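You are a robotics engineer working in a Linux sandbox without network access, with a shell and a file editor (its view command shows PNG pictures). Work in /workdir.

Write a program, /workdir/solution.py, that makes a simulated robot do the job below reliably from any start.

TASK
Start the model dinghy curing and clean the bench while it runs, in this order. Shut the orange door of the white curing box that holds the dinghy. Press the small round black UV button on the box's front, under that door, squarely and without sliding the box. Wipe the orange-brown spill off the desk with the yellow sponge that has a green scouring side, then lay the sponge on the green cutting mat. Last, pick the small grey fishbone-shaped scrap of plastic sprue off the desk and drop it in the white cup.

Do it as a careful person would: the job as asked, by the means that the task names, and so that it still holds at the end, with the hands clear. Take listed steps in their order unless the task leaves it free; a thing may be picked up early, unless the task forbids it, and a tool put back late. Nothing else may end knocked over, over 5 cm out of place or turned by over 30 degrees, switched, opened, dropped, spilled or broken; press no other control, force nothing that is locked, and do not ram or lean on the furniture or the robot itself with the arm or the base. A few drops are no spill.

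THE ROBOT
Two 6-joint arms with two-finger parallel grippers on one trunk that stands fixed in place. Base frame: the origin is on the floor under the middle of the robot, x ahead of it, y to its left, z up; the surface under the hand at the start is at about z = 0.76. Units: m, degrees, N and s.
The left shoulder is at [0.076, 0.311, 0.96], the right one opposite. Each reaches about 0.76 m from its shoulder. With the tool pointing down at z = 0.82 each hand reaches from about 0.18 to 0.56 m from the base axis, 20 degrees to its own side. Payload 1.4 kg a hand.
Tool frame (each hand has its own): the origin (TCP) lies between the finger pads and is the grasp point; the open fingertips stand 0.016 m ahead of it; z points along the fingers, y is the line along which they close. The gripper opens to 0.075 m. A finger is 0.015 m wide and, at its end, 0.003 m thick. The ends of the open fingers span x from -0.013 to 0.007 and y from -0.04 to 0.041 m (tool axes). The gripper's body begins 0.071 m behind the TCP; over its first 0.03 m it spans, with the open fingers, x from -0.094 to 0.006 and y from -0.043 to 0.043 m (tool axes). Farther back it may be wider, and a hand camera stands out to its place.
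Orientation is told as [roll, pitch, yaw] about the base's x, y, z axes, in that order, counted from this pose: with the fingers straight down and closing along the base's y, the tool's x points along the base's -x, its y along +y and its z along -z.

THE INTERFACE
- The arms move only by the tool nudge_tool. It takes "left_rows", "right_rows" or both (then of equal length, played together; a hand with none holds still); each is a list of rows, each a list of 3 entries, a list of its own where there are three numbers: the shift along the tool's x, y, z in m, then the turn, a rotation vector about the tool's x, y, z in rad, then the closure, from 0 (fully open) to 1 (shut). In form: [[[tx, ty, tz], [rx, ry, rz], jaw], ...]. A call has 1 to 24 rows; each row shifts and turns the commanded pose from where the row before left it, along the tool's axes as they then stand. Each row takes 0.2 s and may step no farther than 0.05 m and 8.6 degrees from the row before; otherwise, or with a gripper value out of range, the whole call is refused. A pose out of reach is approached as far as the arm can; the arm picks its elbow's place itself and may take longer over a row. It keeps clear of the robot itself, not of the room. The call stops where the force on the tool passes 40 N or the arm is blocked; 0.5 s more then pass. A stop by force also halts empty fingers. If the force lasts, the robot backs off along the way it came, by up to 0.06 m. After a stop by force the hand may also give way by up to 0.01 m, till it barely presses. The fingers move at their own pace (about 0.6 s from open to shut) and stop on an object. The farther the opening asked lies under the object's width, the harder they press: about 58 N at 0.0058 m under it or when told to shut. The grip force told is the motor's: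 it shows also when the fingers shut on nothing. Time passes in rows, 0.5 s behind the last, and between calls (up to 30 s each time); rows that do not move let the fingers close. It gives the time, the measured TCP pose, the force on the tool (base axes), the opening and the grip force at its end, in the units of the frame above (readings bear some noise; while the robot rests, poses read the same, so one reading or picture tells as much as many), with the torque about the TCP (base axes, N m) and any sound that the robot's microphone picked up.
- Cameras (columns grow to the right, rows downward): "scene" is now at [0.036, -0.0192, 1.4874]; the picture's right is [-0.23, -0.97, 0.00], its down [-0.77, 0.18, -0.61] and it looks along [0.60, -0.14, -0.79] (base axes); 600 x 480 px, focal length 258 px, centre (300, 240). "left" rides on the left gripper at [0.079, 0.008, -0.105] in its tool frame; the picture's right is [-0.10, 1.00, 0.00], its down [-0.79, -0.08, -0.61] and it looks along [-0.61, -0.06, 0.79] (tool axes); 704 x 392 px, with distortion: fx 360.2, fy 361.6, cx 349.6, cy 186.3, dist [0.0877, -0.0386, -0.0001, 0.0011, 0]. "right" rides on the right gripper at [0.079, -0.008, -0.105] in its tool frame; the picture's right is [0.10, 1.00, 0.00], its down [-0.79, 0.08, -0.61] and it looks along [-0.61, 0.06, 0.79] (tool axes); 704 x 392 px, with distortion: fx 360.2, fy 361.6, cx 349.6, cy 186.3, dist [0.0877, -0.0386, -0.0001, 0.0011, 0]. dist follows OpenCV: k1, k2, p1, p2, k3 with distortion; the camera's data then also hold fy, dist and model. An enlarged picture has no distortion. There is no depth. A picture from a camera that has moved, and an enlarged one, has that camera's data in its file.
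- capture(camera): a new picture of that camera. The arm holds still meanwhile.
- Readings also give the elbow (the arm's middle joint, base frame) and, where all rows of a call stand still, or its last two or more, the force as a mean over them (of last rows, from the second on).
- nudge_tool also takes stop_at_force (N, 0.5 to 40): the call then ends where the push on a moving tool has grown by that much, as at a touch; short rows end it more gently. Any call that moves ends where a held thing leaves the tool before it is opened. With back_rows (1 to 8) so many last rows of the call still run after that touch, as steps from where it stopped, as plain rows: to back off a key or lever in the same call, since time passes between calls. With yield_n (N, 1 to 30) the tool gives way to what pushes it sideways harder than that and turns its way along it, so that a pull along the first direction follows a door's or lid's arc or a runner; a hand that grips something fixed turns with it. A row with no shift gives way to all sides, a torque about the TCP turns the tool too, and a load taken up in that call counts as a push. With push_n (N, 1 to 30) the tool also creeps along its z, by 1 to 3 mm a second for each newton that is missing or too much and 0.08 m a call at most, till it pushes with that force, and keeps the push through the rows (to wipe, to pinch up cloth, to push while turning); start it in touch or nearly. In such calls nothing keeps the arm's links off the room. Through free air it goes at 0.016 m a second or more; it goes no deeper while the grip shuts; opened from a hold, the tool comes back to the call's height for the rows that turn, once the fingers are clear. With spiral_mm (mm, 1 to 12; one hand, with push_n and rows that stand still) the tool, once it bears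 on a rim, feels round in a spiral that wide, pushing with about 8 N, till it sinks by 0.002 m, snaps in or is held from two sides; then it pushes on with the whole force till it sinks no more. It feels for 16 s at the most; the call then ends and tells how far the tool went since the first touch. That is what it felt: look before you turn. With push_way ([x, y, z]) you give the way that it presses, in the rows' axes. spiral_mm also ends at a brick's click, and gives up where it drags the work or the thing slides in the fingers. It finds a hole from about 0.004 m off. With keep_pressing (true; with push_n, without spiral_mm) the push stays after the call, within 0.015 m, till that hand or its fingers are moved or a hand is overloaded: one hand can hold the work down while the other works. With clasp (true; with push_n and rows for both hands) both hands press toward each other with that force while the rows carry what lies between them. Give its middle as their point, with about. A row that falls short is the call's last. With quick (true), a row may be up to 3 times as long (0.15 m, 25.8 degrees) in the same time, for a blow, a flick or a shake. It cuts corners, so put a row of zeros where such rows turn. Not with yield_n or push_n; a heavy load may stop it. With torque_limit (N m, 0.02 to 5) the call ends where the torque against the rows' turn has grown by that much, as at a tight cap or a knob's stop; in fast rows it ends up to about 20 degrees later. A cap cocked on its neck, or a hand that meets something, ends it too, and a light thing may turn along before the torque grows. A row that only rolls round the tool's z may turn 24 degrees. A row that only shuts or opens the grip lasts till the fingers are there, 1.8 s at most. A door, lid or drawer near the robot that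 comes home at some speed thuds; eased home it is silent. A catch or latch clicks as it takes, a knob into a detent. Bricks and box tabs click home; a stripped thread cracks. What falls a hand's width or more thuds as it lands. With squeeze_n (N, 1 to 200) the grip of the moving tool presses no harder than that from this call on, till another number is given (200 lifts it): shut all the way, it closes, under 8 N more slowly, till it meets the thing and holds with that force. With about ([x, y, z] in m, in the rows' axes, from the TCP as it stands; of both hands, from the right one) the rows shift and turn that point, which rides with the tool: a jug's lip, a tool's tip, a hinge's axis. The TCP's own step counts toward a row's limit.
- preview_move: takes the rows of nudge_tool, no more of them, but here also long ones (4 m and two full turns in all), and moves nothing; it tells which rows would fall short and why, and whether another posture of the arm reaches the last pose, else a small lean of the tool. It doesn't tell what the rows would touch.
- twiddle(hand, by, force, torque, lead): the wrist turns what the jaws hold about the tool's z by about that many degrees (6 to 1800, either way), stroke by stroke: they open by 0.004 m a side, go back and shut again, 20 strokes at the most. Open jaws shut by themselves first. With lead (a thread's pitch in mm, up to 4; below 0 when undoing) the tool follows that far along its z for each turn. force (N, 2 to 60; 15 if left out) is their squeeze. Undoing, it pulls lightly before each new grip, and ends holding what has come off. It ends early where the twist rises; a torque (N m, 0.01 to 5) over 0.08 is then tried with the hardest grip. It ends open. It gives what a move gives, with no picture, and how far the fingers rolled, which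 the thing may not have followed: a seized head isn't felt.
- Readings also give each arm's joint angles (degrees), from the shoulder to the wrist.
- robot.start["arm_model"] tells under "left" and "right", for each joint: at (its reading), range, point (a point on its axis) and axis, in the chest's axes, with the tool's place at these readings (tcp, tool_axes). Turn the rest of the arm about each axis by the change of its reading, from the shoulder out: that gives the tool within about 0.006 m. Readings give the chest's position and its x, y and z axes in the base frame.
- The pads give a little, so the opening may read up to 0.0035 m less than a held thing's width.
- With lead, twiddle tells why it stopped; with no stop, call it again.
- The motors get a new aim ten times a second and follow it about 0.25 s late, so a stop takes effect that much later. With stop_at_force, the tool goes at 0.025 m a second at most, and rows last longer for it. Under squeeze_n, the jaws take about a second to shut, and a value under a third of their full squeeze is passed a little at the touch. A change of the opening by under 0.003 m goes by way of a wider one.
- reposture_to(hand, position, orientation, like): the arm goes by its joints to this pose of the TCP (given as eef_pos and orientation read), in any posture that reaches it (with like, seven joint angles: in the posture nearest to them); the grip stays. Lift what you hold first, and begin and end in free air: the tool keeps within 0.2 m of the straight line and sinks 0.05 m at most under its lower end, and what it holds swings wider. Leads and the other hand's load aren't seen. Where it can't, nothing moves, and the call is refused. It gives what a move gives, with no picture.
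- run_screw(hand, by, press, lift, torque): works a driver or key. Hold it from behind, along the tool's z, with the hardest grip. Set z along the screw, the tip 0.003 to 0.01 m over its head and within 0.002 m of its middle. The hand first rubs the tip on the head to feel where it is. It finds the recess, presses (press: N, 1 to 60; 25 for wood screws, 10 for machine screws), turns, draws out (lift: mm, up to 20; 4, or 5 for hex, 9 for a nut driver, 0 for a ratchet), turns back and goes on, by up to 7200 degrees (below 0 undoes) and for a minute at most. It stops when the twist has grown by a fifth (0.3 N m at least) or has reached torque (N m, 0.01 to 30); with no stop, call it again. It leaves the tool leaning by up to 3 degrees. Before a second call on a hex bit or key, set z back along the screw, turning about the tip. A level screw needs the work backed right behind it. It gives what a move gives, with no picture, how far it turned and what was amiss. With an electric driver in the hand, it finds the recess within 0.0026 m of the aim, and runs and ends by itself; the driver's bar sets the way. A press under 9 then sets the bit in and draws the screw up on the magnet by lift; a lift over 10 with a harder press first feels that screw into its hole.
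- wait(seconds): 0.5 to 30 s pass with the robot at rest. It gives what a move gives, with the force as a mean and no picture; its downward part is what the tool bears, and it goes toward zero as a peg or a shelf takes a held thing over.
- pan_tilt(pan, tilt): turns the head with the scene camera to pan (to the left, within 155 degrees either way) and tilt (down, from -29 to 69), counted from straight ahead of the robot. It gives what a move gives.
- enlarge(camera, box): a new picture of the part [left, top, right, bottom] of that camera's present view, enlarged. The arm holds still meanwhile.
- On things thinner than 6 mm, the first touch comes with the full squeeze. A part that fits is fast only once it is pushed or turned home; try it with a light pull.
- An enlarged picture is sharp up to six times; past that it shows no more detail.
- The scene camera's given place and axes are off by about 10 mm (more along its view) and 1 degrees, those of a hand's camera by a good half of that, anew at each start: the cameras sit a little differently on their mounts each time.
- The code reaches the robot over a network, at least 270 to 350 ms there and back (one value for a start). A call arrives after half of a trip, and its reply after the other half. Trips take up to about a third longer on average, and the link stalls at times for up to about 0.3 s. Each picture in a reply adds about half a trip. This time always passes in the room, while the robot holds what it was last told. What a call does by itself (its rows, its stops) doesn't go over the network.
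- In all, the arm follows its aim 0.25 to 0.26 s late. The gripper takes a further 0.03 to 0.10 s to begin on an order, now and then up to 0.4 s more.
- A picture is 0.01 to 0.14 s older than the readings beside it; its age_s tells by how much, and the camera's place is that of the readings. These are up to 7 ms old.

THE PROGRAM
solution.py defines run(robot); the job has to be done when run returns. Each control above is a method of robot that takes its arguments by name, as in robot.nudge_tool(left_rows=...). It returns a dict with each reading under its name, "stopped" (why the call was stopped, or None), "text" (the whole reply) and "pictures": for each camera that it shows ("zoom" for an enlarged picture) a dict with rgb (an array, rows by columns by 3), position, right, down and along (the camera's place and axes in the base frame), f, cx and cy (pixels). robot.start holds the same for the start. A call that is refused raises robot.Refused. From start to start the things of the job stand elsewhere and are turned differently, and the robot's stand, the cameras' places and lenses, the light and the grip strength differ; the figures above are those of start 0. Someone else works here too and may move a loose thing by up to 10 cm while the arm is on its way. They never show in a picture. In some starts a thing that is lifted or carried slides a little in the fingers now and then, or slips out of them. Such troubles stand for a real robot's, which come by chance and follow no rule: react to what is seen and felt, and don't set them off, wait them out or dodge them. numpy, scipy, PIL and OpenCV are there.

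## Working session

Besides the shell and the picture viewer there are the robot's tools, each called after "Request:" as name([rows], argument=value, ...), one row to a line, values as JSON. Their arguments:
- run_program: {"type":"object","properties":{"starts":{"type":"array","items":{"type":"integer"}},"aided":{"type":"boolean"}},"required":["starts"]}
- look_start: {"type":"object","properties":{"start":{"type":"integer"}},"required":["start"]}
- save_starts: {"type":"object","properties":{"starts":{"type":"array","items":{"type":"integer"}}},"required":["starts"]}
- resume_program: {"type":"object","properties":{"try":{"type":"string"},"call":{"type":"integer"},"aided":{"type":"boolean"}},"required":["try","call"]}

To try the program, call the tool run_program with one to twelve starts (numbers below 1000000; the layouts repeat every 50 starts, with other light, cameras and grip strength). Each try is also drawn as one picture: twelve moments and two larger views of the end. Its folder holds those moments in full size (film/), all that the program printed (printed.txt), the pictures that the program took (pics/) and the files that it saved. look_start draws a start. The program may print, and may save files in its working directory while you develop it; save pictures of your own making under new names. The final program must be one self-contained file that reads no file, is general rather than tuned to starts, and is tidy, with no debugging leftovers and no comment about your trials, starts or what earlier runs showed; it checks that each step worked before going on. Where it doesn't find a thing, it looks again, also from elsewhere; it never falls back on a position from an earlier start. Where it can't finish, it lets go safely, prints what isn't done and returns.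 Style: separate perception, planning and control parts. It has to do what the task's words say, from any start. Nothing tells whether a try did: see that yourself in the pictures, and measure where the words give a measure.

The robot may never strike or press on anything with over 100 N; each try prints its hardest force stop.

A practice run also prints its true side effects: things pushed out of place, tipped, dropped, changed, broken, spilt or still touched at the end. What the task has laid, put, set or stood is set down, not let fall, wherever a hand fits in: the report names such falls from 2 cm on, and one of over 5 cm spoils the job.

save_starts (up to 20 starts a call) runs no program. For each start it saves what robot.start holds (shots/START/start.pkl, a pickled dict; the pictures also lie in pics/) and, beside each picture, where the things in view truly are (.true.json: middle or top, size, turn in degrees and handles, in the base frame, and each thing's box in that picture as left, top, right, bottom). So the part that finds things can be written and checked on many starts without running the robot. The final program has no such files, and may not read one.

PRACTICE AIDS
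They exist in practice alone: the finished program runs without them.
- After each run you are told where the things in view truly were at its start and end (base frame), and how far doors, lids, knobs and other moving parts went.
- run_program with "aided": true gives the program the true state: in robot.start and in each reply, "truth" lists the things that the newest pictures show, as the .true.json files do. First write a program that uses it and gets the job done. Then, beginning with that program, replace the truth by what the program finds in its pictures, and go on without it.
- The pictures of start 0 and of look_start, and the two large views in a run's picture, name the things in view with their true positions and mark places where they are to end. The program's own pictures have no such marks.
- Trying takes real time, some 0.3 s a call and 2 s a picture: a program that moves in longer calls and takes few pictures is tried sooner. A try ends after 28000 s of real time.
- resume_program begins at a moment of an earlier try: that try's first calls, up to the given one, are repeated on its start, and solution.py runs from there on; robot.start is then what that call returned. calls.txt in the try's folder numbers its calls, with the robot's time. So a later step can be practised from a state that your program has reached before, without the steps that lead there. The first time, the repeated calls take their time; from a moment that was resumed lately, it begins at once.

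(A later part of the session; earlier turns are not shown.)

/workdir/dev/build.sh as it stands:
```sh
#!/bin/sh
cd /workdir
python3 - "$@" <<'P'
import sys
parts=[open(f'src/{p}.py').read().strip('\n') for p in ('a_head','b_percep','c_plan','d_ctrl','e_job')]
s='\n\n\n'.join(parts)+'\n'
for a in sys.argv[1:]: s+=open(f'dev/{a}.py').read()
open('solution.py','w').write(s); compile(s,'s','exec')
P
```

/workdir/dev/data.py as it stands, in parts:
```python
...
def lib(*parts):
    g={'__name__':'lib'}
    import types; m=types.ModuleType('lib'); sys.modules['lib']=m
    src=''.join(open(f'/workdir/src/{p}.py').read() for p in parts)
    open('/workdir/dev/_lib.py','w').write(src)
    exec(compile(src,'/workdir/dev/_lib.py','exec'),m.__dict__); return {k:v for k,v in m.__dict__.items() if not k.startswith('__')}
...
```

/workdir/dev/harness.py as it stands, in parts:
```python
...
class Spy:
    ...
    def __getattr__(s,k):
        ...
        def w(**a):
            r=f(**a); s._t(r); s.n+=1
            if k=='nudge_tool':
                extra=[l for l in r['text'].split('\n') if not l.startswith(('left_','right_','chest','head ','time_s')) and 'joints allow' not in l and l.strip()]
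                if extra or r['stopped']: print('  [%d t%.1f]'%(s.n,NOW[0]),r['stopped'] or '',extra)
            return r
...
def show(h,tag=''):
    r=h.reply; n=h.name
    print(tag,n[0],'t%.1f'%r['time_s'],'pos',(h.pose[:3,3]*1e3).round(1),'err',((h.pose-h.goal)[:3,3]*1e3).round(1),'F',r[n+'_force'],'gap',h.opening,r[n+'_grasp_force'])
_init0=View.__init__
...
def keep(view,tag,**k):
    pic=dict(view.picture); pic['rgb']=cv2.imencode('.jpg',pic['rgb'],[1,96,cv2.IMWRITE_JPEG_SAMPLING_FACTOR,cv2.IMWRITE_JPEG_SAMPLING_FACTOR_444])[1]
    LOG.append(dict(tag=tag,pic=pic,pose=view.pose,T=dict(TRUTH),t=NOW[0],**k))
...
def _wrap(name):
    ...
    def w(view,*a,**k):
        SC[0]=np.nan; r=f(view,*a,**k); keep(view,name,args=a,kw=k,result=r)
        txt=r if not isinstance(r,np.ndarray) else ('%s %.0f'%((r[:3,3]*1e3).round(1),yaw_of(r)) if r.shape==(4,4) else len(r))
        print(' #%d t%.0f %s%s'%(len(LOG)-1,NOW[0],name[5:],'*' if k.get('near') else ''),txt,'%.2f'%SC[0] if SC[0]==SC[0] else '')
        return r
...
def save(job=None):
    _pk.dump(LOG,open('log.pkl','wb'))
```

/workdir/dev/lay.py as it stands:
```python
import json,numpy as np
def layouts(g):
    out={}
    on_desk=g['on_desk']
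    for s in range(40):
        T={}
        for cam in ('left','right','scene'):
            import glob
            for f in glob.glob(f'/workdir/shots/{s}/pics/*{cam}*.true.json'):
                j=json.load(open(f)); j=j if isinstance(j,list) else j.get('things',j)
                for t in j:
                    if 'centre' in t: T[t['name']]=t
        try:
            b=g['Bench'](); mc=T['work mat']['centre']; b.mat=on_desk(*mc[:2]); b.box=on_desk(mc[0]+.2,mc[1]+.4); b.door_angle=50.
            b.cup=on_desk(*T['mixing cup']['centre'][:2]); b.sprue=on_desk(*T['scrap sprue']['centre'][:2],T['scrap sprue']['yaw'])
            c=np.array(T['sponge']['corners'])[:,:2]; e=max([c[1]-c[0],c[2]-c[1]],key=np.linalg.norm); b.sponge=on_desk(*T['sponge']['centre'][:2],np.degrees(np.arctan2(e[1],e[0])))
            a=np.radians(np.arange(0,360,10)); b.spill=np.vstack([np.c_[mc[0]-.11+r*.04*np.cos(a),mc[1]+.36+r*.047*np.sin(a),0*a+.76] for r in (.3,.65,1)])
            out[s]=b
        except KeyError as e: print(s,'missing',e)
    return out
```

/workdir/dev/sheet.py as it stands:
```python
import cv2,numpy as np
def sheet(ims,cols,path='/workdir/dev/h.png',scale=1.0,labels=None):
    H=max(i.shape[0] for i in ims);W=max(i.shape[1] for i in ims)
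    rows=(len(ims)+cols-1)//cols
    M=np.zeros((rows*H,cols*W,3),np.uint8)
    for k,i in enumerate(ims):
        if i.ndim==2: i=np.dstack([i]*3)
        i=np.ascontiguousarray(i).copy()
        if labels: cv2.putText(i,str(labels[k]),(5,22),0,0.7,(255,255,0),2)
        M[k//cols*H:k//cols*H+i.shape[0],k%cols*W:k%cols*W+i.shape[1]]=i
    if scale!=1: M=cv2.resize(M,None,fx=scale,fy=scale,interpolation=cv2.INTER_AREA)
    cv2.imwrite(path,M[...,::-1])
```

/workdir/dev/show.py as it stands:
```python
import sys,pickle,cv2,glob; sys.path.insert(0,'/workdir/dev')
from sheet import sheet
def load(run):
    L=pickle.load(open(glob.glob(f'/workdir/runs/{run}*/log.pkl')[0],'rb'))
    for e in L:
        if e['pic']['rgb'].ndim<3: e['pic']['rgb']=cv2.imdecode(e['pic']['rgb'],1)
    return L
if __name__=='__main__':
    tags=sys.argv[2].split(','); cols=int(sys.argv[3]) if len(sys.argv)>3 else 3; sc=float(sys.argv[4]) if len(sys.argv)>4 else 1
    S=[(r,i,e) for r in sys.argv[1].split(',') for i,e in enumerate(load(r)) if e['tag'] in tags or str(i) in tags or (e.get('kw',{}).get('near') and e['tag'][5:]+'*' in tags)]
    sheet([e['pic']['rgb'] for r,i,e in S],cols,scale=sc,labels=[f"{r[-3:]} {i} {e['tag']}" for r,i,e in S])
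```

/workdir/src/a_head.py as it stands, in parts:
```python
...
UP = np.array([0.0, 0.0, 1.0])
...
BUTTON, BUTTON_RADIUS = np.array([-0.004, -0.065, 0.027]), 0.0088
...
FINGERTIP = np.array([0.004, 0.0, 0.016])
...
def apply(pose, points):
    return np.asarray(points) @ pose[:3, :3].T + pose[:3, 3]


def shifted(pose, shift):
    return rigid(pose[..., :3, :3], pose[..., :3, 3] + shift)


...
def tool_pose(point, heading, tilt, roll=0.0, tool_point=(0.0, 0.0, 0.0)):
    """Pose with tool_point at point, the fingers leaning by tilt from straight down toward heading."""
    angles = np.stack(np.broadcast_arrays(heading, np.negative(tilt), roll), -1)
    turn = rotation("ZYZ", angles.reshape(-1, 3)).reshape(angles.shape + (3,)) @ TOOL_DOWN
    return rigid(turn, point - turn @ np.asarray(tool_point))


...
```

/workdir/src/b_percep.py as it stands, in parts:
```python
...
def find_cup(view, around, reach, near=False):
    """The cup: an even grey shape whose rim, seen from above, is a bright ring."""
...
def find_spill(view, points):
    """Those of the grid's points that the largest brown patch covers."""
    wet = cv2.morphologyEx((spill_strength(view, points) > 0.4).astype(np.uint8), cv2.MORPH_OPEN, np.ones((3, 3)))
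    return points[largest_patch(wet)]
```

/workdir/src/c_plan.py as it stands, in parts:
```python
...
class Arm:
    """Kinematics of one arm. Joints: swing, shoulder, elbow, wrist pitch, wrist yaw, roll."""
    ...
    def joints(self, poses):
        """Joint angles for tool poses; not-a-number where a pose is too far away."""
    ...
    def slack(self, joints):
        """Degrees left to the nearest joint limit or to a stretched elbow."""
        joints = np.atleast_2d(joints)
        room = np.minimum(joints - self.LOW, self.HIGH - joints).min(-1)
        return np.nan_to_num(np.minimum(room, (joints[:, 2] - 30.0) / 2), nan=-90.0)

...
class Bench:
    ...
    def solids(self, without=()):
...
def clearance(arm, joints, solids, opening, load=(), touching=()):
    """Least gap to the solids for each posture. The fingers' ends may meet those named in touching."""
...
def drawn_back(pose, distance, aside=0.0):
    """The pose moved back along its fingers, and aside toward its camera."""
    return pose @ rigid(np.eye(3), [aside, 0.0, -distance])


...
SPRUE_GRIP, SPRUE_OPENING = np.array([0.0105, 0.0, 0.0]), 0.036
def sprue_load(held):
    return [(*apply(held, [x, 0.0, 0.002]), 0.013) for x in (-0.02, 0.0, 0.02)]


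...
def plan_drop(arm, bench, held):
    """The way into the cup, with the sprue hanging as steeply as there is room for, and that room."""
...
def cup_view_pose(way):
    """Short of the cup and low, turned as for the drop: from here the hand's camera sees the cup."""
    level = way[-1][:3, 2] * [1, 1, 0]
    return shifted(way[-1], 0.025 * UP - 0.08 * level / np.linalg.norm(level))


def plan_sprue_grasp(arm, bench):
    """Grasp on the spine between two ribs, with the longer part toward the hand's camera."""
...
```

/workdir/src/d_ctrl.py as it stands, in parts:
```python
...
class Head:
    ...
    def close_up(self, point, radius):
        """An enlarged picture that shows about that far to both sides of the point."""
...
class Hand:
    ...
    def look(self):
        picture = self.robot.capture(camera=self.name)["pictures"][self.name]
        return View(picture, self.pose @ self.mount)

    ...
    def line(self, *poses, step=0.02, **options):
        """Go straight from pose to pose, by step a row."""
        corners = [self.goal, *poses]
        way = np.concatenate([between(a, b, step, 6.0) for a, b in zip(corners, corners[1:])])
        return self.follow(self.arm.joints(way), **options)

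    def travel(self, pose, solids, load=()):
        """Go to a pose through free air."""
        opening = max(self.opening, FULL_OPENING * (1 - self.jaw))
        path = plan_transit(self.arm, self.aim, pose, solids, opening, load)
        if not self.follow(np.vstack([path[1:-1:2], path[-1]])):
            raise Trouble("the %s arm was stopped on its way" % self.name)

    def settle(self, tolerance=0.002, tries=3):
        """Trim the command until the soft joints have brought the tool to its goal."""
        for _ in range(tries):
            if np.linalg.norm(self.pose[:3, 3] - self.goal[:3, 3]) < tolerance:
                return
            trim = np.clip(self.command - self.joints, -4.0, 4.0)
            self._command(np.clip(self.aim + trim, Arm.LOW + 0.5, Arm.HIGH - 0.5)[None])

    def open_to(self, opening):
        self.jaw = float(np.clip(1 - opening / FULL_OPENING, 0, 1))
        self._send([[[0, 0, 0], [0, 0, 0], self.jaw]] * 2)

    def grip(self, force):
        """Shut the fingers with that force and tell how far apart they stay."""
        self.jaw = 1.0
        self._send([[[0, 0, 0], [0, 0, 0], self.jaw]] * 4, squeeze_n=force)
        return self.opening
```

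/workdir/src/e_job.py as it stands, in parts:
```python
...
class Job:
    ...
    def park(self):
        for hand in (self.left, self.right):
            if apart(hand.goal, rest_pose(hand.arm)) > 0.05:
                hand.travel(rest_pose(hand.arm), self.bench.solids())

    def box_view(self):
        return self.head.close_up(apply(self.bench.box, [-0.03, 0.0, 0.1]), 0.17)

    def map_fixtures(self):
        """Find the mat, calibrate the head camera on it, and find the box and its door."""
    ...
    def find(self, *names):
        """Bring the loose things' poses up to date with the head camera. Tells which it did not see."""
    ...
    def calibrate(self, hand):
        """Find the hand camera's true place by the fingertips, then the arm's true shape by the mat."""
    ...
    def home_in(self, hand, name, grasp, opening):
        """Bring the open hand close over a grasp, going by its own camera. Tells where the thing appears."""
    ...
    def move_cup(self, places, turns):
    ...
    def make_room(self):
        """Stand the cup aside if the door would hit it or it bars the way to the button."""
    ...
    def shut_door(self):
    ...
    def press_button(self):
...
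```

```bash
cd /workdir; cat > dev/e8.py <<'E'
def run(robot):
    import traceback
    j=Job(Spy(robot)); b=j.bench
    try:
        j.map_fixtures(); j.find('cup','sponge','sprue'); j.find_spill()
        j.calibrate(j.right); j.calibrate(j.left)
        VERB[0]=True
        print('ROOM'); j.make_room(); j.find('cup'); keep(j.box_view(),'box')
        print('DOOR'); j.shut_door(); keep(j.box_view(),'box')
        print('BUTTON'); j.press_button(); keep(j.box_view(),'box')
        if j.cup_home is not None:
            print('BACK'); j.move_cup(j.cup_home[None,:3,3],(-j.cup_turn,))
        j.find('cup','sponge','sprue')
        print('SPRUE', j.robot.n)
        hand=j.left
        grasp,spare=plan_sprue_grasp(hand.arm,b); print('spare',spare)
        seen,grasp=j.home_in(hand,'sprue',grasp,SPRUE_OPENING)
        hand.line(shifted(grasp,0.008*UP),step=0.01); hand.settle(); keep(hand.look(),'sp')
        hand.line(shifted(grasp,-0.004*UP),step=0.004,keep_trim=True); keep(hand.look(),'sp')
        hand.grip(20.0); keep(hand.look(),'sp')
        held=np.linalg.inv(grasp)@seen
        hand.line(shifted(grasp,0.06*UP),step=0.01); keep(hand.look(),'sp',held=held,tool=hand.pose)
        way,spare=plan_drop(hand.arm,b,held); print('spare',spare)
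        hand.travel(cup_view_pose(way),b.solids(),sprue_load(held)); hand.settle()
        v=hand.look(); keep(v,'sp',held=held,tool=hand.pose)
        seen=find_cup(v,b.cup[:3,3],0.035,near=True)
        way=shifted(way,seen[:3,3]-b.cup[:3,3])
        hand.line(shifted(hand.goal,0.02*UP),way[0],step=0.012); hand.settle(); keep(hand.look(),'sp'); keep(j.head.close_up(b.cup[:3,3]+0.06*UP,0.06),'sp')
        hand.line(*way[1:],step=0.008); hand.settle(); keep(hand.look(),'sp'); keep(j.head.close_up(b.cup[:3,3]+0.06*UP,0.06),'sp')
        hand.open_to(0.02); keep(hand.look(),'sp')
        hand.line(shifted(drawn_back(way[-1],0.04),0.03*UP),step=0.012); keep(hand.look(),'sp')
        VERB[0]=False
        j.park(); keep(j.head.close_up(b.cup[:3,3]+0.06*UP,0.06),'sp')
    except Exception: traceback.print_exc(file=__import__('sys').stdout)
    save()
E
dev/build.sh harness e8
```

```text
(no output)
```

Request:
run_program(starts=[66,68], aided=true)

```text
start 66: the program ran to its end; ended at 90 s after 55 calls; force stops 0; side effects: sponge was laid on the spill, not wiped over it; picture: runs/012_start66/film.png
truly, at the start (base frame, m): curing box door middle [0.566, 0.154, 0.881], turned to 50.0 degrees (shut 0.0, open 110.0); sponge middle [0.429, -0.08, 0.776]; work mat top [0.45, -0.28, 0.763], turned -90.0 degrees; scrap sprue middle [0.451, 0.088, 0.762], turned 99.0 degrees; mixing cup middle [0.603, -0.09, 0.79], turned 7.0 degrees; work mat middle [0.45, -0.28, 0.761], turned -90.0 degrees
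truly, at the end (base frame, m): curing box door middle [0.646, 0.116, 0.881], turned to 0.0 degrees (shut 0.0, open 110.0); curing box start button middle [0.648, 0.055, 0.787], slid to -0.0 (shut 0.0, open 0.002); sponge middle [0.429, -0.08, 0.776]; work mat top [0.45, -0.28, 0.763], turned -90.0 degrees; scrap sprue middle [0.451, 0.088, 0.762], turned 99.0 degrees; mixing cup middle [0.603, -0.09, 0.79], turned 7.0 degrees; work mat middle [0.45, -0.28, 0.761], turned -90.0 degrees
truly, parts that move: curing box door turns from 0 (shut) to 110 (open) degrees: 50 at the start, -0 to 50 on the way, 0 at the end; curing box start button slides from 0 (shut) to 2 (open) mm: -0 at the start, -0 to 1.5 on the way, -0 at the end; parts scale tare button slides from 0 (shut) to 2 (open) mm: -0 at the start, -0 to -0 on the way, -0 at the end; charger start button slides from 0 (shut) to 2 (open) mm: -0 at the start, -0 to -0 on the way, -0 at the end
[-1.6  2.2  2.4] F [-8.5, 4.7, -0.9] gap 0.0 36.7
 #9 t51 door_angle 6.75 
   27(6) l t53.9 pos [635.7 104.2 915.3] err [-2.9  1.   2.9] F [-6.7, 3.1, -0.1] gap 0.0 36.5
 #10 t54 door_angle 0.75 
   29(1) l t55.6 pos [636.  104.6 915.7] err [-4.3  1.5  3.2] F [-6.3, 2.9, -2.3] gap 0.0 37.5
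 #11 t56 door_angle 0.75 
   31(1) l t57.1 pos [636.3 104.6 915.3] err [-5.7  1.7  2.8] F [-7.8, 2.7, 1.1] gap 0.0 36.3
 #12 t57 door_angle 0.75 
   33(1) l t58.9 pos [636.3 104.1 915.6] err [-7.4  1.2  3.2] F [-3.5, 1.7, 1.0] gap 0.0 36.9
 #13 t59 door_angle 0.75 
   35(1) l t60.5 pos [637.1 105.9 915. ] err [-8.3  3.   2.5] F [-9.7, 2.8, 3.3] gap 0.0 37.1
   36(5) l t62.4 pos [599.1 110.5 951.5] err [ 2.3  0.  -5.4] F [5.4, -1.5, 0.2] gap 0.0 36.0
BUTTON
   38(2) l t64.2 pos [599.  110.4 951.4] err [ 2.2 -0.1 -5.5] F [4.4, -1.9, 1.1] gap 0.0 37.1
   39(20) l t69.1 pos [582.1  66.7 818.7] err [-0.9 -1.5  5.7] F [-4.1, 2.1, 2.5] gap 0.0 36.1
   40(3) l t70.5 pos [596.3  66.2 798.2] err [-1.7 -2.2  5.2] F [-4.5, 2.3, 3.7] gap 0.0 36.9
   41(1) l t71.6 pos [598.   69.1 792. ] err [ 0.1  0.7 -1. ] F [-3.9, 0.9, 3.8] gap 0.0 36.8
 #15 t72 button [656.  138.9 758.8] 1 0.73
   43(2) l t73.4 pos [611.2  78.4 793. ] err [1.2 1.1 1.3] F [-3.5, 1.7, 3.9] gap 0.0 36.9
   44(1) l t74.4 pos [610.9  78.  791.5] err [ 1.   0.7 -0.3] F [-1.6, 0.1, 2.0] gap 0.0 36.8
 #16 t74 button [658.1 139.7 758.1] 1 0.77
   46(3) l t76.5 pos [632.   77.5 790.8] err [-1.  -0.9 -0.2] F [-3.5, 0.2, 2.1] gap 0.0 37.2
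   47(1) l t77.5 pos [635.4  78.3 790.1] err [-0.2 -0.1 -0.9] F [-4.6, 2.0, 2.7] gap 0.0 36.3
   48(1) l t78.5 pos [636.6  78.2 790.3] err [-0.2 -0.2 -0.7] F [-4.0, 1.5, 2.7] gap 0.0 37.1
   49(1) l t79.6 pos [637.3  77.9 790.7] err [-0.7 -0.5 -0.3] F [-3.6, 0.8, 2.2] gap 0.0 37.1
   50(1) l t80.7 pos [637.8  78.  790.5] err [-1.4 -0.4 -0.6] F [-4.6, 0.3, 2.9] gap 0.0 36.7
  [51 t81.7]  ['heard: click']
   51(1) l t81.7 pos [639.1  78.2 790.6] err [-1.2 -0.3 -0.5] F [-5.2, 0.8, 3.1] gap 0.0 36.9
   52(7) l t84.0 pos [578.1  78.5 811.9] err [-1.9  0.8 -9.2] F [3.6, -0.5, -4.7] gap 0.0 37.0
   53(22) l t89.2 pos [198.7 499.8 997.9] err [-1.3 -0.2 -2.1] F [1.8, 1.6, -0.1] gap 0.0 36.4
 #18 t89 cup [613.8 -80.1 760. ] 0 0.86
 #19 t89 sponge [439.3 -71.8 760. ] -88 0.85
 #20 t89 sprue [462.3  96.4 760. ] -80 0.08
Traceback (most recent call last):
  File "solution.py", line 1348, in run
    print('SPRUE', j.robot.n)
                   ^^^^^^^
AttributeError: 'Job' object has no attribute 'robot'

start 68: the program ran to its end; ended at 141 s after 79 calls; force stops 0; side effects: mixing cup was pushed out of place; sponge was laid on the spill, not wiped over it; picture: runs/012_start68/film.png
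truly, at the start (base frame, m): curing box door middle [0.566, 0.254, 0.881], turned to 50.0 degrees (shut 0.0, open 110.0); sponge middle [0.402, 0.044, 0.776]; scrap sprue middle [0.353, 0.308, 0.762], turned 2.0 degrees; mixing cup middle [0.569, 0.1, 0.79], turned -65.0 degrees; work mat middle [0.45, -0.18, 0.761], turned -90.0 degrees
truly, at the end (base frame, m): curing box door middle [0.646, 0.216, 0.881], turned to 0.0 degrees (shut 0.0, open 110.0); curing box start button middle [0.648, 0.155, 0.787], slid to -0.0 (shut 0.0, open 0.002); sponge middle [0.402, 0.044, 0.776]; work mat top [0.45, -0.18, 0.763], turned -90.0 degrees; mixing cup middle [0.654, -0.038, 0.79], turned -98.0 degrees; work mat middle [0.45, -0.18, 0.761], turned -90.0 degrees; curing box middle [0.74, 0.22, 0.855], turned -90.0 degrees; charger start button middle [0.734, -0.188, 0.796], slid to -0.0 (shut 0.0, open 0.002); battery charger middle [0.77, -0.14, 0.783], turned -90.0 degrees; parts scale middle [0.83, 0.01, 0.769], turned -90.0 degrees; resin crane middle [0.848, 0.001, 0.813], turned -90.0 degrees; curing box cord middle [0.907, 0.158, 0.768]; spare rudder middle [0.4, -0.78, 0.762], turned -90.0 degrees; battery charger cord middle [0.904, -0.147, 0.767]; sanding block middle [0.68, -0.37, 0.773], turned -5.0 degrees; curing box plug middle [0.973, 0.14, 0.822], turned -90.0 degrees
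truly, parts that move: curing box door turns from 0 (shut) to 110 (open) degrees: 50 at the start, -0 to 50 on the way, 0 at the end; curing box start button slides from 0 (shut) to 2 (open) mm: -0 at the start, -0 to 0.8 on the way, -0 at the end; parts scale tare button slides from 0 (shut) to 2 (open) mm: -0 at the start, -0 to -0 on the way, -0 at the end; charger start button slides from 0 (shut) to 2 (open) mm: -0 at the start, -0 to -0 on the way, -0 at the end
0, -0.3, 0.2] gap 0.0 0.0
   57(20) l t108.1 pos [565.4 155.7 816.4] err [-2.6  0.2  3.4] F [-2.9, 0.8, 3.5] gap 0.0 0.0
   58(3) l t109.6 pos [582.  155.  797.9] err [-1.  -0.7  4.9] F [-3.0, 0.5, 3.6] gap 0.0 0.1
   59(1) l t110.6 pos [583.7 155.1 793.8] err [ 0.8 -0.6  0.8] F [-5.2, 0.6, 4.4] gap 0.0 0.1
 #15 t111 button [642.6 220.9 761.4] 1 0.71
   61(2) l t112.4 pos [598.9 160.1 796.5] err [2.3 0.8 2.1] F [-3.6, 1.0, 2.4] gap 0.0 0.0
   62(1) l t113.4 pos [598.1 159.5 795.4] err [1.5 0.2 1. ] F [0.0, 0.1, 2.2] gap 0.0 0.1
   63(1) l t114.5 pos [596.7 159.7 791.4] err [ 0.1  0.4 -2.9] F [-0.3, 0.0, -0.7] gap 0.0 0.0
   64(1) l t115.5 pos [596.3 159.  791.9] err [-0.3 -0.3 -2.5] F [2.6, -0.5, -1.9] gap 0.0 0.0
 #16 t116 button [642.  218.3 761.9] 1 0.73
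   66(3) l t117.5 pos [615.3 156.4 795.5] err [-1.7 -0.6  0.7] F [-3.8, -0.1, 4.0] gap 0.0 0.1
   67(1) l t118.5 pos [617.  156.3 794.4] err [-0.  -0.7 -0.5] F [-4.0, 0.6, 2.3] gap 0.0 0.0
   68(1) l t119.5 pos [619.8 155.6 795.1] err [ 0.3 -1.4  0.2] F [-2.9, 1.5, 1.6] gap 0.0 0.0
   69(1) l t120.6 pos [620.1 155.7 795.2] err [-0.6 -1.3  0.3] F [-2.7, 0.0, 1.9] gap 0.0 0.1
   70(1) l t121.6 pos [621.4 155.8 795.9] err [-0.5 -1.2  1. ] F [-3.4, 0.3, 2.1] gap 0.0 0.0
   71(1) l t122.7 pos [623.  155.8 796.8] err [-0.1 -1.2  1.9] F [-3.7, -0.1, 3.0] gap 0.0 0.0
   72(1) l t123.7 pos [623.4 155.7 796.5] err [-0.9 -1.3  1.6] F [-3.8, 0.6, 4.8] gap 0.0 0.8
  [73 t124.7]  ['heard: click']
   73(1) l t124.7 pos [624.3 155.9 796.5] err [-1.2 -1.1  1.7] F [-4.5, 0.1, 3.3] gap 0.0 0.1
   74(7) l t127.0 pos [561.4 157.  816.4] err [-2.6  0.8 -8.5] F [4.5, 0.2, -5.5] gap 0.0 0.1
   75(24) l t132.6 pos [200.4 500.2 996.4] err [ 0.4  0.2 -3.6] F [0.5, -0.7, -2.6] gap 0.0 0.1
BACK
   77(2) l t134.8 pos [200.8 500.2 997.8] err [ 0.8  0.2 -2.2] F [-0.8, -0.3, -2.1] gap 0.0748 0.1
   78(21) l t139.8 pos [536.6  20.1 849.9] err [-7.1 -0.5  2. ] F [-6.3, 4.4, 0.1] gap 0.0748 0.1
 #18 t140 cup* None 
Traceback (most recent call last):
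  File "solution.py", line 1346, in run
    print('BACK'); j.move_cup(j.cup_home[None,:3,3],(-j.cup_turn,))
                   ~~~~~~~~~~^^^^^^^^^^^^^^^^^^^^^^^^^^^^^^^^^^^^^^
  File "solution.py", line 1212, in move_cup
    seen, grasp = self.home_in(hand, "cup", grasp, FULL_OPENING)
                  ~~~~~~~~~~~~^^^^^^^^^^^^^^^^^^^^^^^^^^^^^^^^^^
  File "solution.py", line 1195, in home_in
    raise Trouble("the %s is not where it was" % name)
<run_path>.Trouble: the cup is not where it was
```

```bash
cd /workdir; ls runs | tail -3; cut -c1-150 runs/012_start68/printed.txt | head -64; python3 dev/show.py 012_start66,012_start68 'box,cup*,find_button' 4 0.6
```

```text
011_start67
012_start66
012_start68
 #0 t8 box [646. 218. 760.] 0 0.62
 #1 t8 box [646.  217.5 760. ] 1 0.88
 #2 t8 door_angle 50.0 
 #3 t8 cup [564.6  97.5 760. ] 0 0.84
 #4 t8 sponge [396.9  40.8 760. ] 34 0.90
 #5 t8 sprue [347.6 304.6 760. ] 2 0.10
 #6 t8 spill 589 
ROOM
   21(2) l t42.6 pos [201.2 501.5 998.6] err [ 1.2  1.5 -1.4] F [2.3, 1.5, 0.9] gap 0.0749 0.1
   22(21) l t47.6 pos [513.7  79.8 864.1] err [-2.5 -0.1  7.5] F [-5.8, 2.4, 1.0] gap 0.0749 0.1
 #7 t48 cup* [564.4 101.9 760.1] 0 0.68
   24(3) l t49.6 pos [537.3  93.1 843.1] err [-3.   0.   5.1] F [-7.1, 2.9, -0.4] gap 0.0749 0.0
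   25(1) l t50.6 pos [544.1  90.5 843.2] err [ 3.8 -2.5  5.2] F [1.7, -1.9, 2.8] gap 0.0749 0.1
   26(1) l t51.7 pos [540.8  93.7 835.5] err [ 0.5  0.6 -2.6] F [-3.0, 1.0, 0.5] gap 0.0749 0.1
   27(1) l t52.8 pos [539.7  94.7 835.5] err [-0.5  1.7 -2.5] F [-9.0, 4.8, -0.8] gap 0.0749 0.1
 #8 t53 cup* [559.1  98.9 762.2] 0 0.75
   29(1) l t54.4 pos [536.1  91.8 835.5] err [ 1.1  1.7 -4.6] F [4.4, -1.3, -1.4] gap 0.0749 0.1
   30(1) l t55.5 pos [533.9  89.2 837.1] err [-1.1 -0.9 -3. ] F [4.9, -3.2, -0.9] gap 0.0749 0.0
   31(1) l t56.5 pos [531.6  91.3 837.4] err [-3.4  1.1 -2.7] F [-0.9, 1.6, -2.5] gap 0.0749 0.1
   32(1) l t57.5 pos [533.6  91.  839.9] err [-1.4  0.9 -0.2] F [0.7, -0.6, -2.1] gap 0.0749 0.1
 #9 t58 cup* [559.   96.7 763.1] 0 0.73
   34(4) l t59.7 pos [555.8 100.3 812.1] err [-3.2  3.6  2. ] F [-7.0, 3.0, 1.0] gap 0.0749 0.0
   35(1) l t60.7 pos [563.9  95.1 812.5] err [ 4.8 -1.6  2.4] F [-8.8, 4.8, 1.1] gap 0.0749 0.0
   36(1) l t61.8 pos [562.   94.5 812.3] err [ 3.  -2.2  2.2] F [-0.7, 0.0, 0.1] gap 0.0749 0.1
   37(1) l t62.9 pos [553.   99.4 802.6] err [-6.   2.7 -7.5] F [-7.9, 4.3, -0.4] gap 0.0749 0.1
   38(4) l t65.9 pos [553.6  99.1 803.2] err [-5.4  2.4 -6.9] F [-2.6, 1.4, -0.6] gap 0.0527 9.1
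   39(14) l t69.6 pos [590.2  37.1 823.6] err [1.2 0.4 5.6] F [-5.7, 2.9, 0.0] gap 0.0527 9.2
   40(1) l t70.6 pos [589.3  37.  818.6] err [0.3 0.3 0.5] F [-4.5, 2.7, 1.5] gap 0.0527 8.8
   41(4) l t72.2 pos [589.1  37.8 811.8] err [0.1 1.1 3.7] F [-6.4, 3.2, 0.9] gap 0.0527 9.0
   42(1) l t73.3 pos [588.9  37.1 810. ] err [-0.1  0.4  1.9] F [-8.3, 3.9, 0.0] gap 0.0527 9.1
   43(2) l t74.7 pos [590.3  36.1 809.6] err [ 1.2 -0.6  1.5] F [-6.1, 2.7, 0.9] gap 0.0751 0.1
   44(7) l t77.0 pos [552.7  43.5 871.9] err [ 2.3  0.  -6.2] F [9.9, -4.8, -0.7] gap 0.0751 0.1
   45(20) l t81.8 pos [202.5 501.7 997.2] err [ 2.5  1.7 -2.8] F [1.9, -0.4, -0.3] gap 0.0751 0.1
 #10 t82 cup [601.5  30.7 760. ] 0 0.90
DOOR
   48(2) l t89.1 pos [202.  500.2 997. ] err [ 2.   0.2 -3. ] F [1.5, 0.7, 0.2] gap 0.0 0.0
   49(14) l t92.7 pos [501.3 278.2 929.3] err [1.5 1.7 5.3] F [0.8, 0.4, 2.2] gap 0.0 0.1
   50(16) l t96.8 pos [607.6 196.2 915.5] err [-0.9  3.6  3.1] F [-6.2, 1.2, -1.9] gap 0.0 0.0
 #12 t97 door_angle 6.0 
  [52 t99.2]  ['heard: thud']
   52(5) l t99.2 pos [620.4 193.  915.8] err [-1.5  2.4  3.3] F [-8.3, 1.0, -0.8] gap 0.0 0.0
 #13 t99 door_angle 0.5 
   54(5) l t101.5 pos [577.8 200.6 953.4] err [ 4.2  1.4 -3.5] F [5.4, -1.4, -0.7] gap 0.0 0.0
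BUTTON
   56(2) l t103.2 pos [577.8 200.6 953.2] err [ 4.2  1.4 -3.7] F [5.0, -0.3, 0.2] gap 0.0 0.0
   57(20) l t108.1 pos [565.4 155.7 816.4] err [-2.6  0.2  3.4] F [-2.9, 0.8, 3.5] gap 0.0 0.0
   58(3) l t109.6 pos [582.  155.  797.9] err [-1.  -0.7  4.9] F [-3.0, 0.5, 3.6] gap 0.0 0.1
   59(1) l t110.6 pos [583.7 155.1 793.8] err [ 0.8 -0.6  0.8] F [-5.2, 0.6, 4.4] gap 0.0 0.1
 #15 t111 button [642.6 220.9 761.4] 1 0.71
   61(2) l t112.4 pos [598.9 160.1 796.5] err [2.3 0.8 2.1] F [-3.6, 1.0, 2.4] gap 0.0 0.0
   62(1) l t113.4 pos [598.1 159.5 795.4] err [1.5 0.2 1. ] F [0.0, 0.1, 2.2] gap 0.0 0.1
   63(1) l t114.5 pos [596.7 159.7 791.4] err [ 0.1  0.4 -2.9] F [-0.3, 0.0, -0.7] gap 0.0 0.0
   64(1) l t115.5 pos [596.3 159.  791.9] err [-0.3 -0.3 -2.5] F [2.6, -0.5, -1.9] gap 0.0 0.0
 #16 t116 button [642.  218.3 761.9] 1 0.73
   66(3) l t117.5 pos [615.3 156.4 795.5] err [-1.7 -0.6  0.7] F [-3.8, -0.1, 4.0] gap 0.0 0.1
   67(1) l t118.5 pos [617.  156.3 794.4] err [-0.  -0.7 -0.5] F [-4.0, 0.6, 2.3] gap 0.0 0.0
   68(1) l t119.5 pos [619.8 155.6 795.1] err [ 0.3 -1.4  0.2] F [-2.9, 1.5, 1.6] gap 0.0 0.0
   69(1) l t120.6 pos [620.1 155.7 795.2] err [-0.6 -1.3  0.3] F [-2.7, 0.0, 1.9] gap 0.0 0.1
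   70(1) l t121.6 pos [621.4 155.8 795.9] err [-0.5 -1.2  1. ] F [-3.4, 0.3, 2.1] gap 0.0 0.0
   71(1) l t122.7 pos [623.  155.8 796.8] err [-0.1 -1.2  1.9] F [-3.7, -0.1, 3.0] gap 0.0 0.0
   72(1) l t123.7 pos [623.4 155.7 796.5] err [-0.9 -1.3  1.6] F [-3.8, 0.6, 4.8] gap 0.0 0.8
  [73 t124.7]  ['heard: click']
   73(1) l t124.7 pos [624.3 155.9 796.5] err [-1.2 -1.1  1.7] F [-4.5, 0.1, 3.3] gap 0.0 0.1
   74(7) l t127.0 pos [561.4 157.  816.4] err [-2.6  0.8 -8.5] F [4.5, 0.2, -5.5] gap 0.0 0.1
```

View /workdir/dev/h.png

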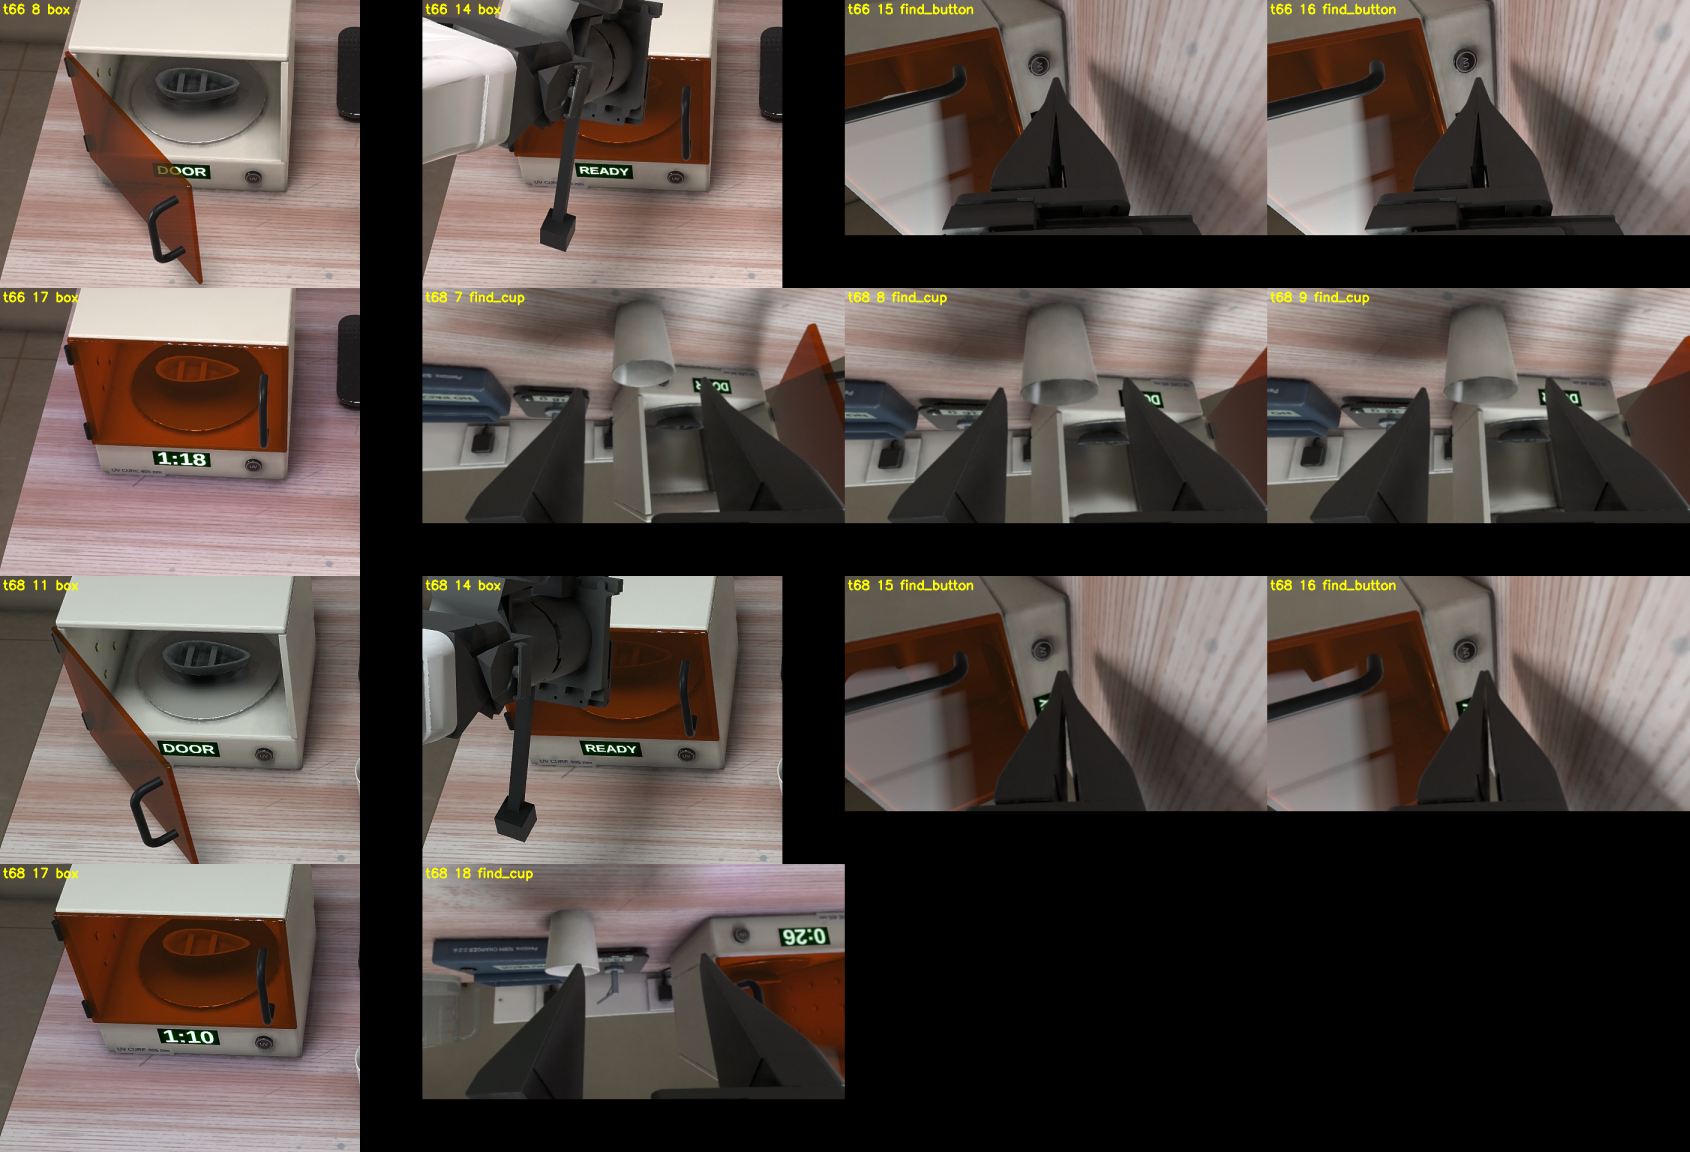

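```bash
cd /workdir; python3 - <<'E'
s=open('dev/harness.py').read()
s=s.replace("LOG=[];","_F=open('log.txt','w')\ndef say(*a): print(*a,file=_F,flush=True)\nLOG=[];")
s=s.replace("print('  [%d","say('  [%d").replace("    print(tag,n[0]","    say(tag,n[0]").replace("        print(' #%d","        say(' #%d")
open('dev/harness.py','w').write(s)
s=open('dev/e8.py').read()
s=s.replace("print('SPRUE', j.robot.n)","say('SPRUE')").replace("print('","say('")
s=s.replace("if j.cup_home is not None:","if False:")
open('dev/e8.py','w').write(s)
E
dev/build.sh harness e8
cat > dev/q1.py <<'E'
import sys; sys.path.insert(0,'/workdir/dev')
from data import *
from lay import layouts
g=lib('a_head','b_percep','c_plan'); globals().update(g)
B=layouts(g); L=Arm(1)
seen=set()
for s,b in B.items():
    k=tuple(b.box[:2,3].round(2))
    if k in seen: continue
    seen.add(k); out=[]
    for tilt in (68,72,75):
      for roll in (90,-90):
        p=tool_pose(apply(b.box,BUTTON),0,tilt,roll,FINGERTIP); q=L.joints(p)
        out.append('%d/%d sl%3.0f d%3.0f'%(tilt,roll,L.slack(q)[0],1e3*clearance(L,q[None],[x for x in b.solids() if x.name=='desk'],0.0)[0]))
    print(k,' | '.join(out))
E
python3 dev/q1.py
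```

```text
(np.float64(0.7), np.float64(0.12)) 68/90 sl 19 d 19 | 68/-90 sl 16 d 19 | 72/90 sl 21 d 11 | 72/-90 sl 17 d 11 | 75/90 sl 22 d  6 | 75/-90 sl 17 d  6
(np.float64(0.7), np.float64(0.22)) 68/90 sl 24 d 19 | 68/-90 sl 27 d 19 | 72/90 sl 24 d 11 | 72/-90 sl 27 d 11 | 75/90 sl 25 d  6 | 75/-90 sl 27 d  6
(np.float64(0.65), np.float64(0.17)) 68/90 sl 20 d 19 | 68/-90 sl 31 d 19 | 72/90 sl 22 d 11 | 72/-90 sl 31 d 11 | 75/90 sl 23 d  6 | 75/-90 sl 31 d  6
(np.float64(0.6), np.float64(0.12)) 68/90 sl 17 d 19 | 68/-90 sl 33 d 19 | 72/90 sl 18 d 11 | 72/-90 sl 33 d 11 | 75/90 sl 20 d  6 | 75/-90 sl 33 d  6
(np.float64(0.65), np.float64(0.12)) 68/90 sl 18 d 19 | 68/-90 sl 26 d 19 | 72/90 sl 20 d 11 | 72/-90 sl 26 d 11 | 75/90 sl 21 d  6 | 75/-90 sl 26 d  6
(np.float64(0.6), np.float64(0.17)) 68/90 sl 19 d 19 | 68/-90 sl 38 d 19 | 72/90 sl 21 d 11 | 72/-90 sl 34 d 11 | 75/90 sl 17 d  6 | 75/-90 sl 28 d  6
(np.float64(0.65), np.float64(0.22)) 68/90 sl 23 d 19 | 68/-90 sl 35 d 19 | 72/90 sl 24 d 11 | 72/-90 sl 35 d 11 | 75/90 sl 23 d  6 | 75/-90 sl 30 d  6
(np.float64(0.6), np.float64(0.22)) 68/90 sl 22 d 19 | 68/-90 sl 35 d 19 | 72/90 sl 18 d 11 | 72/-90 sl 27 d 11 | 75/90 sl 13 d  6 | 75/-90 sl 22 d  6
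(np.float64(0.7), np.float64(0.17)) 68/90 sl 21 d 19 | 68/-90 sl 22 d 19 | 72/90 sl 22 d 11 | 72/-90 sl 23 d 11 | 75/90 sl 23 d  6 | 75/-90 sl 23 d  6
```

Request:
run_program(starts=[66,69], aided=true)

```text
start 66: the program ran to its end; ended at 123 s after 78 calls; force stops 0; side effects: sprue is still touched; sponge was laid on the spill, not wiped over it; picture: runs/013_start66/film.png
truly, at the start (base frame, m): curing box door middle [0.566, 0.154, 0.881], turned to 50.0 degrees (shut 0.0, open 110.0); sponge middle [0.429, -0.08, 0.776]; work mat top [0.45, -0.28, 0.763], turned -90.0 degrees; scrap sprue middle [0.451, 0.088, 0.762], turned 99.0 degrees; mixing cup middle [0.603, -0.09, 0.79], turned 7.0 degrees; work mat middle [0.45, -0.28, 0.761], turned -90.0 degrees
truly, at the end (base frame, m): curing box door middle [0.646, 0.116, 0.881], turned to 0.0 degrees (shut 0.0, open 110.0); curing box start button middle [0.648, 0.055, 0.787], slid to -0.0 (shut 0.0, open 0.002); sponge middle [0.429, -0.08, 0.776]; work mat top [0.45, -0.28, 0.763], turned -90.0 degrees; scrap sprue middle [0.541, -0.052, 0.846], turned 143.0 degrees; mixing cup middle [0.603, -0.09, 0.79], turned 7.0 degrees; parts scale tare button middle [0.772, -0.129, 0.779], slid to -0.0 (shut 0.0, open 0.002); work mat middle [0.45, -0.28, 0.761], turned -90.0 degrees; curing box middle [0.74, 0.12, 0.855], turned -90.0 degrees; parts scale middle [0.83, -0.09, 0.769], turned -90.0 degrees; battery charger middle [0.77, -0.24, 0.783], turned -90.0 degrees; charger start button middle [0.734, -0.288, 0.796], slid to -0.0 (shut 0.0, open 0.002); resin crane middle [0.848, -0.099, 0.813], turned -90.0 degrees; battery charger cord middle [0.904, -0.247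, 0.767]
truly, parts that move: curing box door turns from 0 (shut) to 110 (open) degrees: 50 at the start, -0 to 50 on the way, 0 at the end; curing box start button slides from 0 (shut) to 2 (open) mm: -0 at the start, -0 to 0.5 on the way, -0 at the end; parts scale tare button slides from 0 (shut) to 2 (open) mm: -0 at the start, -0 to -0 on the way, -0 at the end; charger start button slides from 0 (shut) to 2 (open) mm: -0 at the start, -0 to -0 on the way, -0 at the end
Traceback (most recent call last):
  File "solution.py", line 1363, in run
    way=shifted(way,seen[:3,3]-b.cup[:3,3])
                    ~~~~^^^^^^
TypeError: 'NoneType' object is not subscriptable

start 69: the program ran to its end; ended at 44 s after 22 calls; force stops 0; side effects: sponge was laid on the spill, not wiped over it; picture: runs/013_start69/film.png
truly, at the start (base frame, m): curing box door middle [0.566, 0.204, 0.881], turned to 50.0 degrees (shut 0.0, open 110.0); curing box start button middle [0.648, 0.105, 0.787], slid to -0.0 (shut 0.0, open 0.002); sponge middle [0.415, -0.03, 0.776]; scrap sprue middle [0.505, 0.217, 0.762], turned -153.0 degrees; mixing cup middle [0.462, 0.096, 0.79], turned 18.0 degrees; work mat middle [0.45, -0.23, 0.761], turned -90.0 degrees
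truly, at the end (base frame, m): curing box door middle [0.566, 0.204, 0.881], turned to 50.0 degrees (shut 0.0, open 110.0); curing box start button middle [0.648, 0.105, 0.787], slid to -0.0 (shut 0.0, open 0.002); sponge middle [0.415, -0.03, 0.776]; work mat top [0.45, -0.23, 0.763], turned -90.0 degrees; scrap sprue middle [0.505, 0.217, 0.762], turned -153.0 degrees; mixing cup middle [0.409, 0.129, 0.79], turned 18.0 degrees; work mat middle [0.45, -0.23, 0.761], turned -90.0 degrees; resin dinghy middle [0.74, 0.17, 0.823], turned -90.0 degrees; curing box middle [0.74, 0.17, 0.855], turned -90.0 degrees; parts scale tare button middle [0.772, -0.079, 0.779], slid to -0.0 (shut 0.0, open 0.002); parts scale middle [0.83, -0.04, 0.769], turned -90.0 degrees; battery charger middle [0.77, -0.19, 0.783], turned -90.0 degrees; resin crane middle [0.848, -0.049, 0.813], turned -90.0 degrees; spare rudder middle [0.4, -0.83, 0.762], turned -90.0 degrees
truly, parts that move: curing box door turns from 0 (shut) to 110 (open) degrees: 50 at the start, 50 to 50 on the way, 50 at the end; curing box start button slides from 0 (shut) to 2 (open) mm: -0 at the start, -0 to -0 on the way, -0 at the end; parts scale tare button slides from 0 (shut) to 2 (open) mm: -0 at the start, -0 to -0 on the way, -0 at the end; charger start button slides from 0 (shut) to 2 (open) mm: -0 at the start, -0 to -0 on the way, -0 at the end
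Traceback (most recent call last):
  File "solution.py", line 1344, in run
    say('ROOM'); j.make_room(); j.find('cup'); keep(j.box_view(),'box')
                 ~~~~~~~~~~~^^
  File "solution.py", line 1235, in make_room
    self.move_cup(places[cup_gap_to_start(arm, bench, places) > 0.025], (0.0, -30.0, 30.0, -60.0, 60.0))
    ~~~~~~~~~~~~~^^^^^^^^^^^^^^^^^^^^^^^^^^^^^^^^^^^^^^^^^^^^^^^^^^^^^^^^^^^^^^^^^^^^^^^^^^^^^^^^^^^^^^^
  File "solution.py", line 1212, in move_cup
    seen, grasp = self.home_in(hand, "cup", grasp, FULL_OPENING)
                  ~~~~~~~~~~~~^^^^^^^^^^^^^^^^^^^^^^^^^^^^^^^^^^
  File "solution.py", line 1195, in home_in
    raise Trouble("the %s is not where it was" % name)
<run_path>.Trouble: the cup is not where it was
```

```bash
cd /workdir; ls runs | tail -3; sed -n '/SPRUE/,$p' runs/013_start66/log.txt | cut -c1-140; grep -n "click" runs/013_start66/log.txt; python3 dev/show.py 013_start66,013_start69 'sp,sprue*,cup*' 3 0.75
```

```text
012_start68
013_start66
013_start69
SPRUE
spare 0.03376424629498901
   59(2) l t95.5 pos [199.6 499.2 996.8] err [-0.4 -0.8 -3.2] F [-0.3, -1.4, -1.6] gap 0.0361 0.1
   60(17) l t99.8 pos [461.2  95.8 848.4] err [-0.9 -1.4  2.4] F [-6.2, 3.4, -0.3] gap 0.0361 0.0
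 #21 t100 sprue* [459.2 101.3 754.8] -82 0.09
   62(3) l t102.0 pos [462.8  88.7 816.2] err [ 2.  -2.2  5.3] F [0.7, -0.2, 2.1] gap 0.0361 0.2
   63(1) l t103.0 pos [460.5  91.  808.9] err [-0.3  0.1 -1.9] F [-2.7, 2.0, 0.9] gap 0.0361 0.1
 #22 t103 sprue* [457.8 101.3 756.6] -82 0.09
   65(4) l t105.3 pos [462.1  85.1 787.6] err [ 2.3 -1.8  7. ] F [-2.0, 1.4, 2.3] gap 0.0361 0.1
   66(1) l t106.3 pos [459.4  87.  779.2] err [-0.4  0.  -1.4] F [1.0, -0.4, 2.6] gap 0.0361 0.1
   68(4) l t108.5 pos [458.3  87.7 772.4] err [-1.5  0.8  3.8] F [-3.3, 2.2, 3.1] gap 0.0361 0.1
   70(4) l t111.5 pos [457.4  87.9 772.4] err [-2.4  0.9  3.8] F [1.0, -0.7, 4.3] gap 0.0251 18.5
   72(7) l t114.3 pos [455.9  88.9 823.5] err [-3.9  2.  -9.1] F [-0.3, 0.2, -2.1] gap 0.0251 18.1
spare 0.02
   74(16) l t118.9 pos [548.2 -32.3 875.8] err [ 2.6 -1.8  7.2] F [0.7, 1.1, 2.7] gap 0.0251 18.0
   75(1) l t119.9 pos [544.1 -30.1 866.1] err [-1.5  0.4 -2.5] F [0.8, -0.3, 1.4] gap 0.0251 18.6
   76(1) l t121.0 pos [543.5 -29.1 864.5] err [-2.2  1.4 -4.1] F [-3.9, 3.4, 0.2] gap 0.0251 18.0
   77(1) l t122.0 pos [544.7 -31.4 867. ] err [-1.  -0.9 -1.6] F [-1.4, 2.5, 2.8] gap 0.0251 18.8
 #28 t122 cup* None 0.26
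43:  [54 t84.6]  ['heard: click']
```

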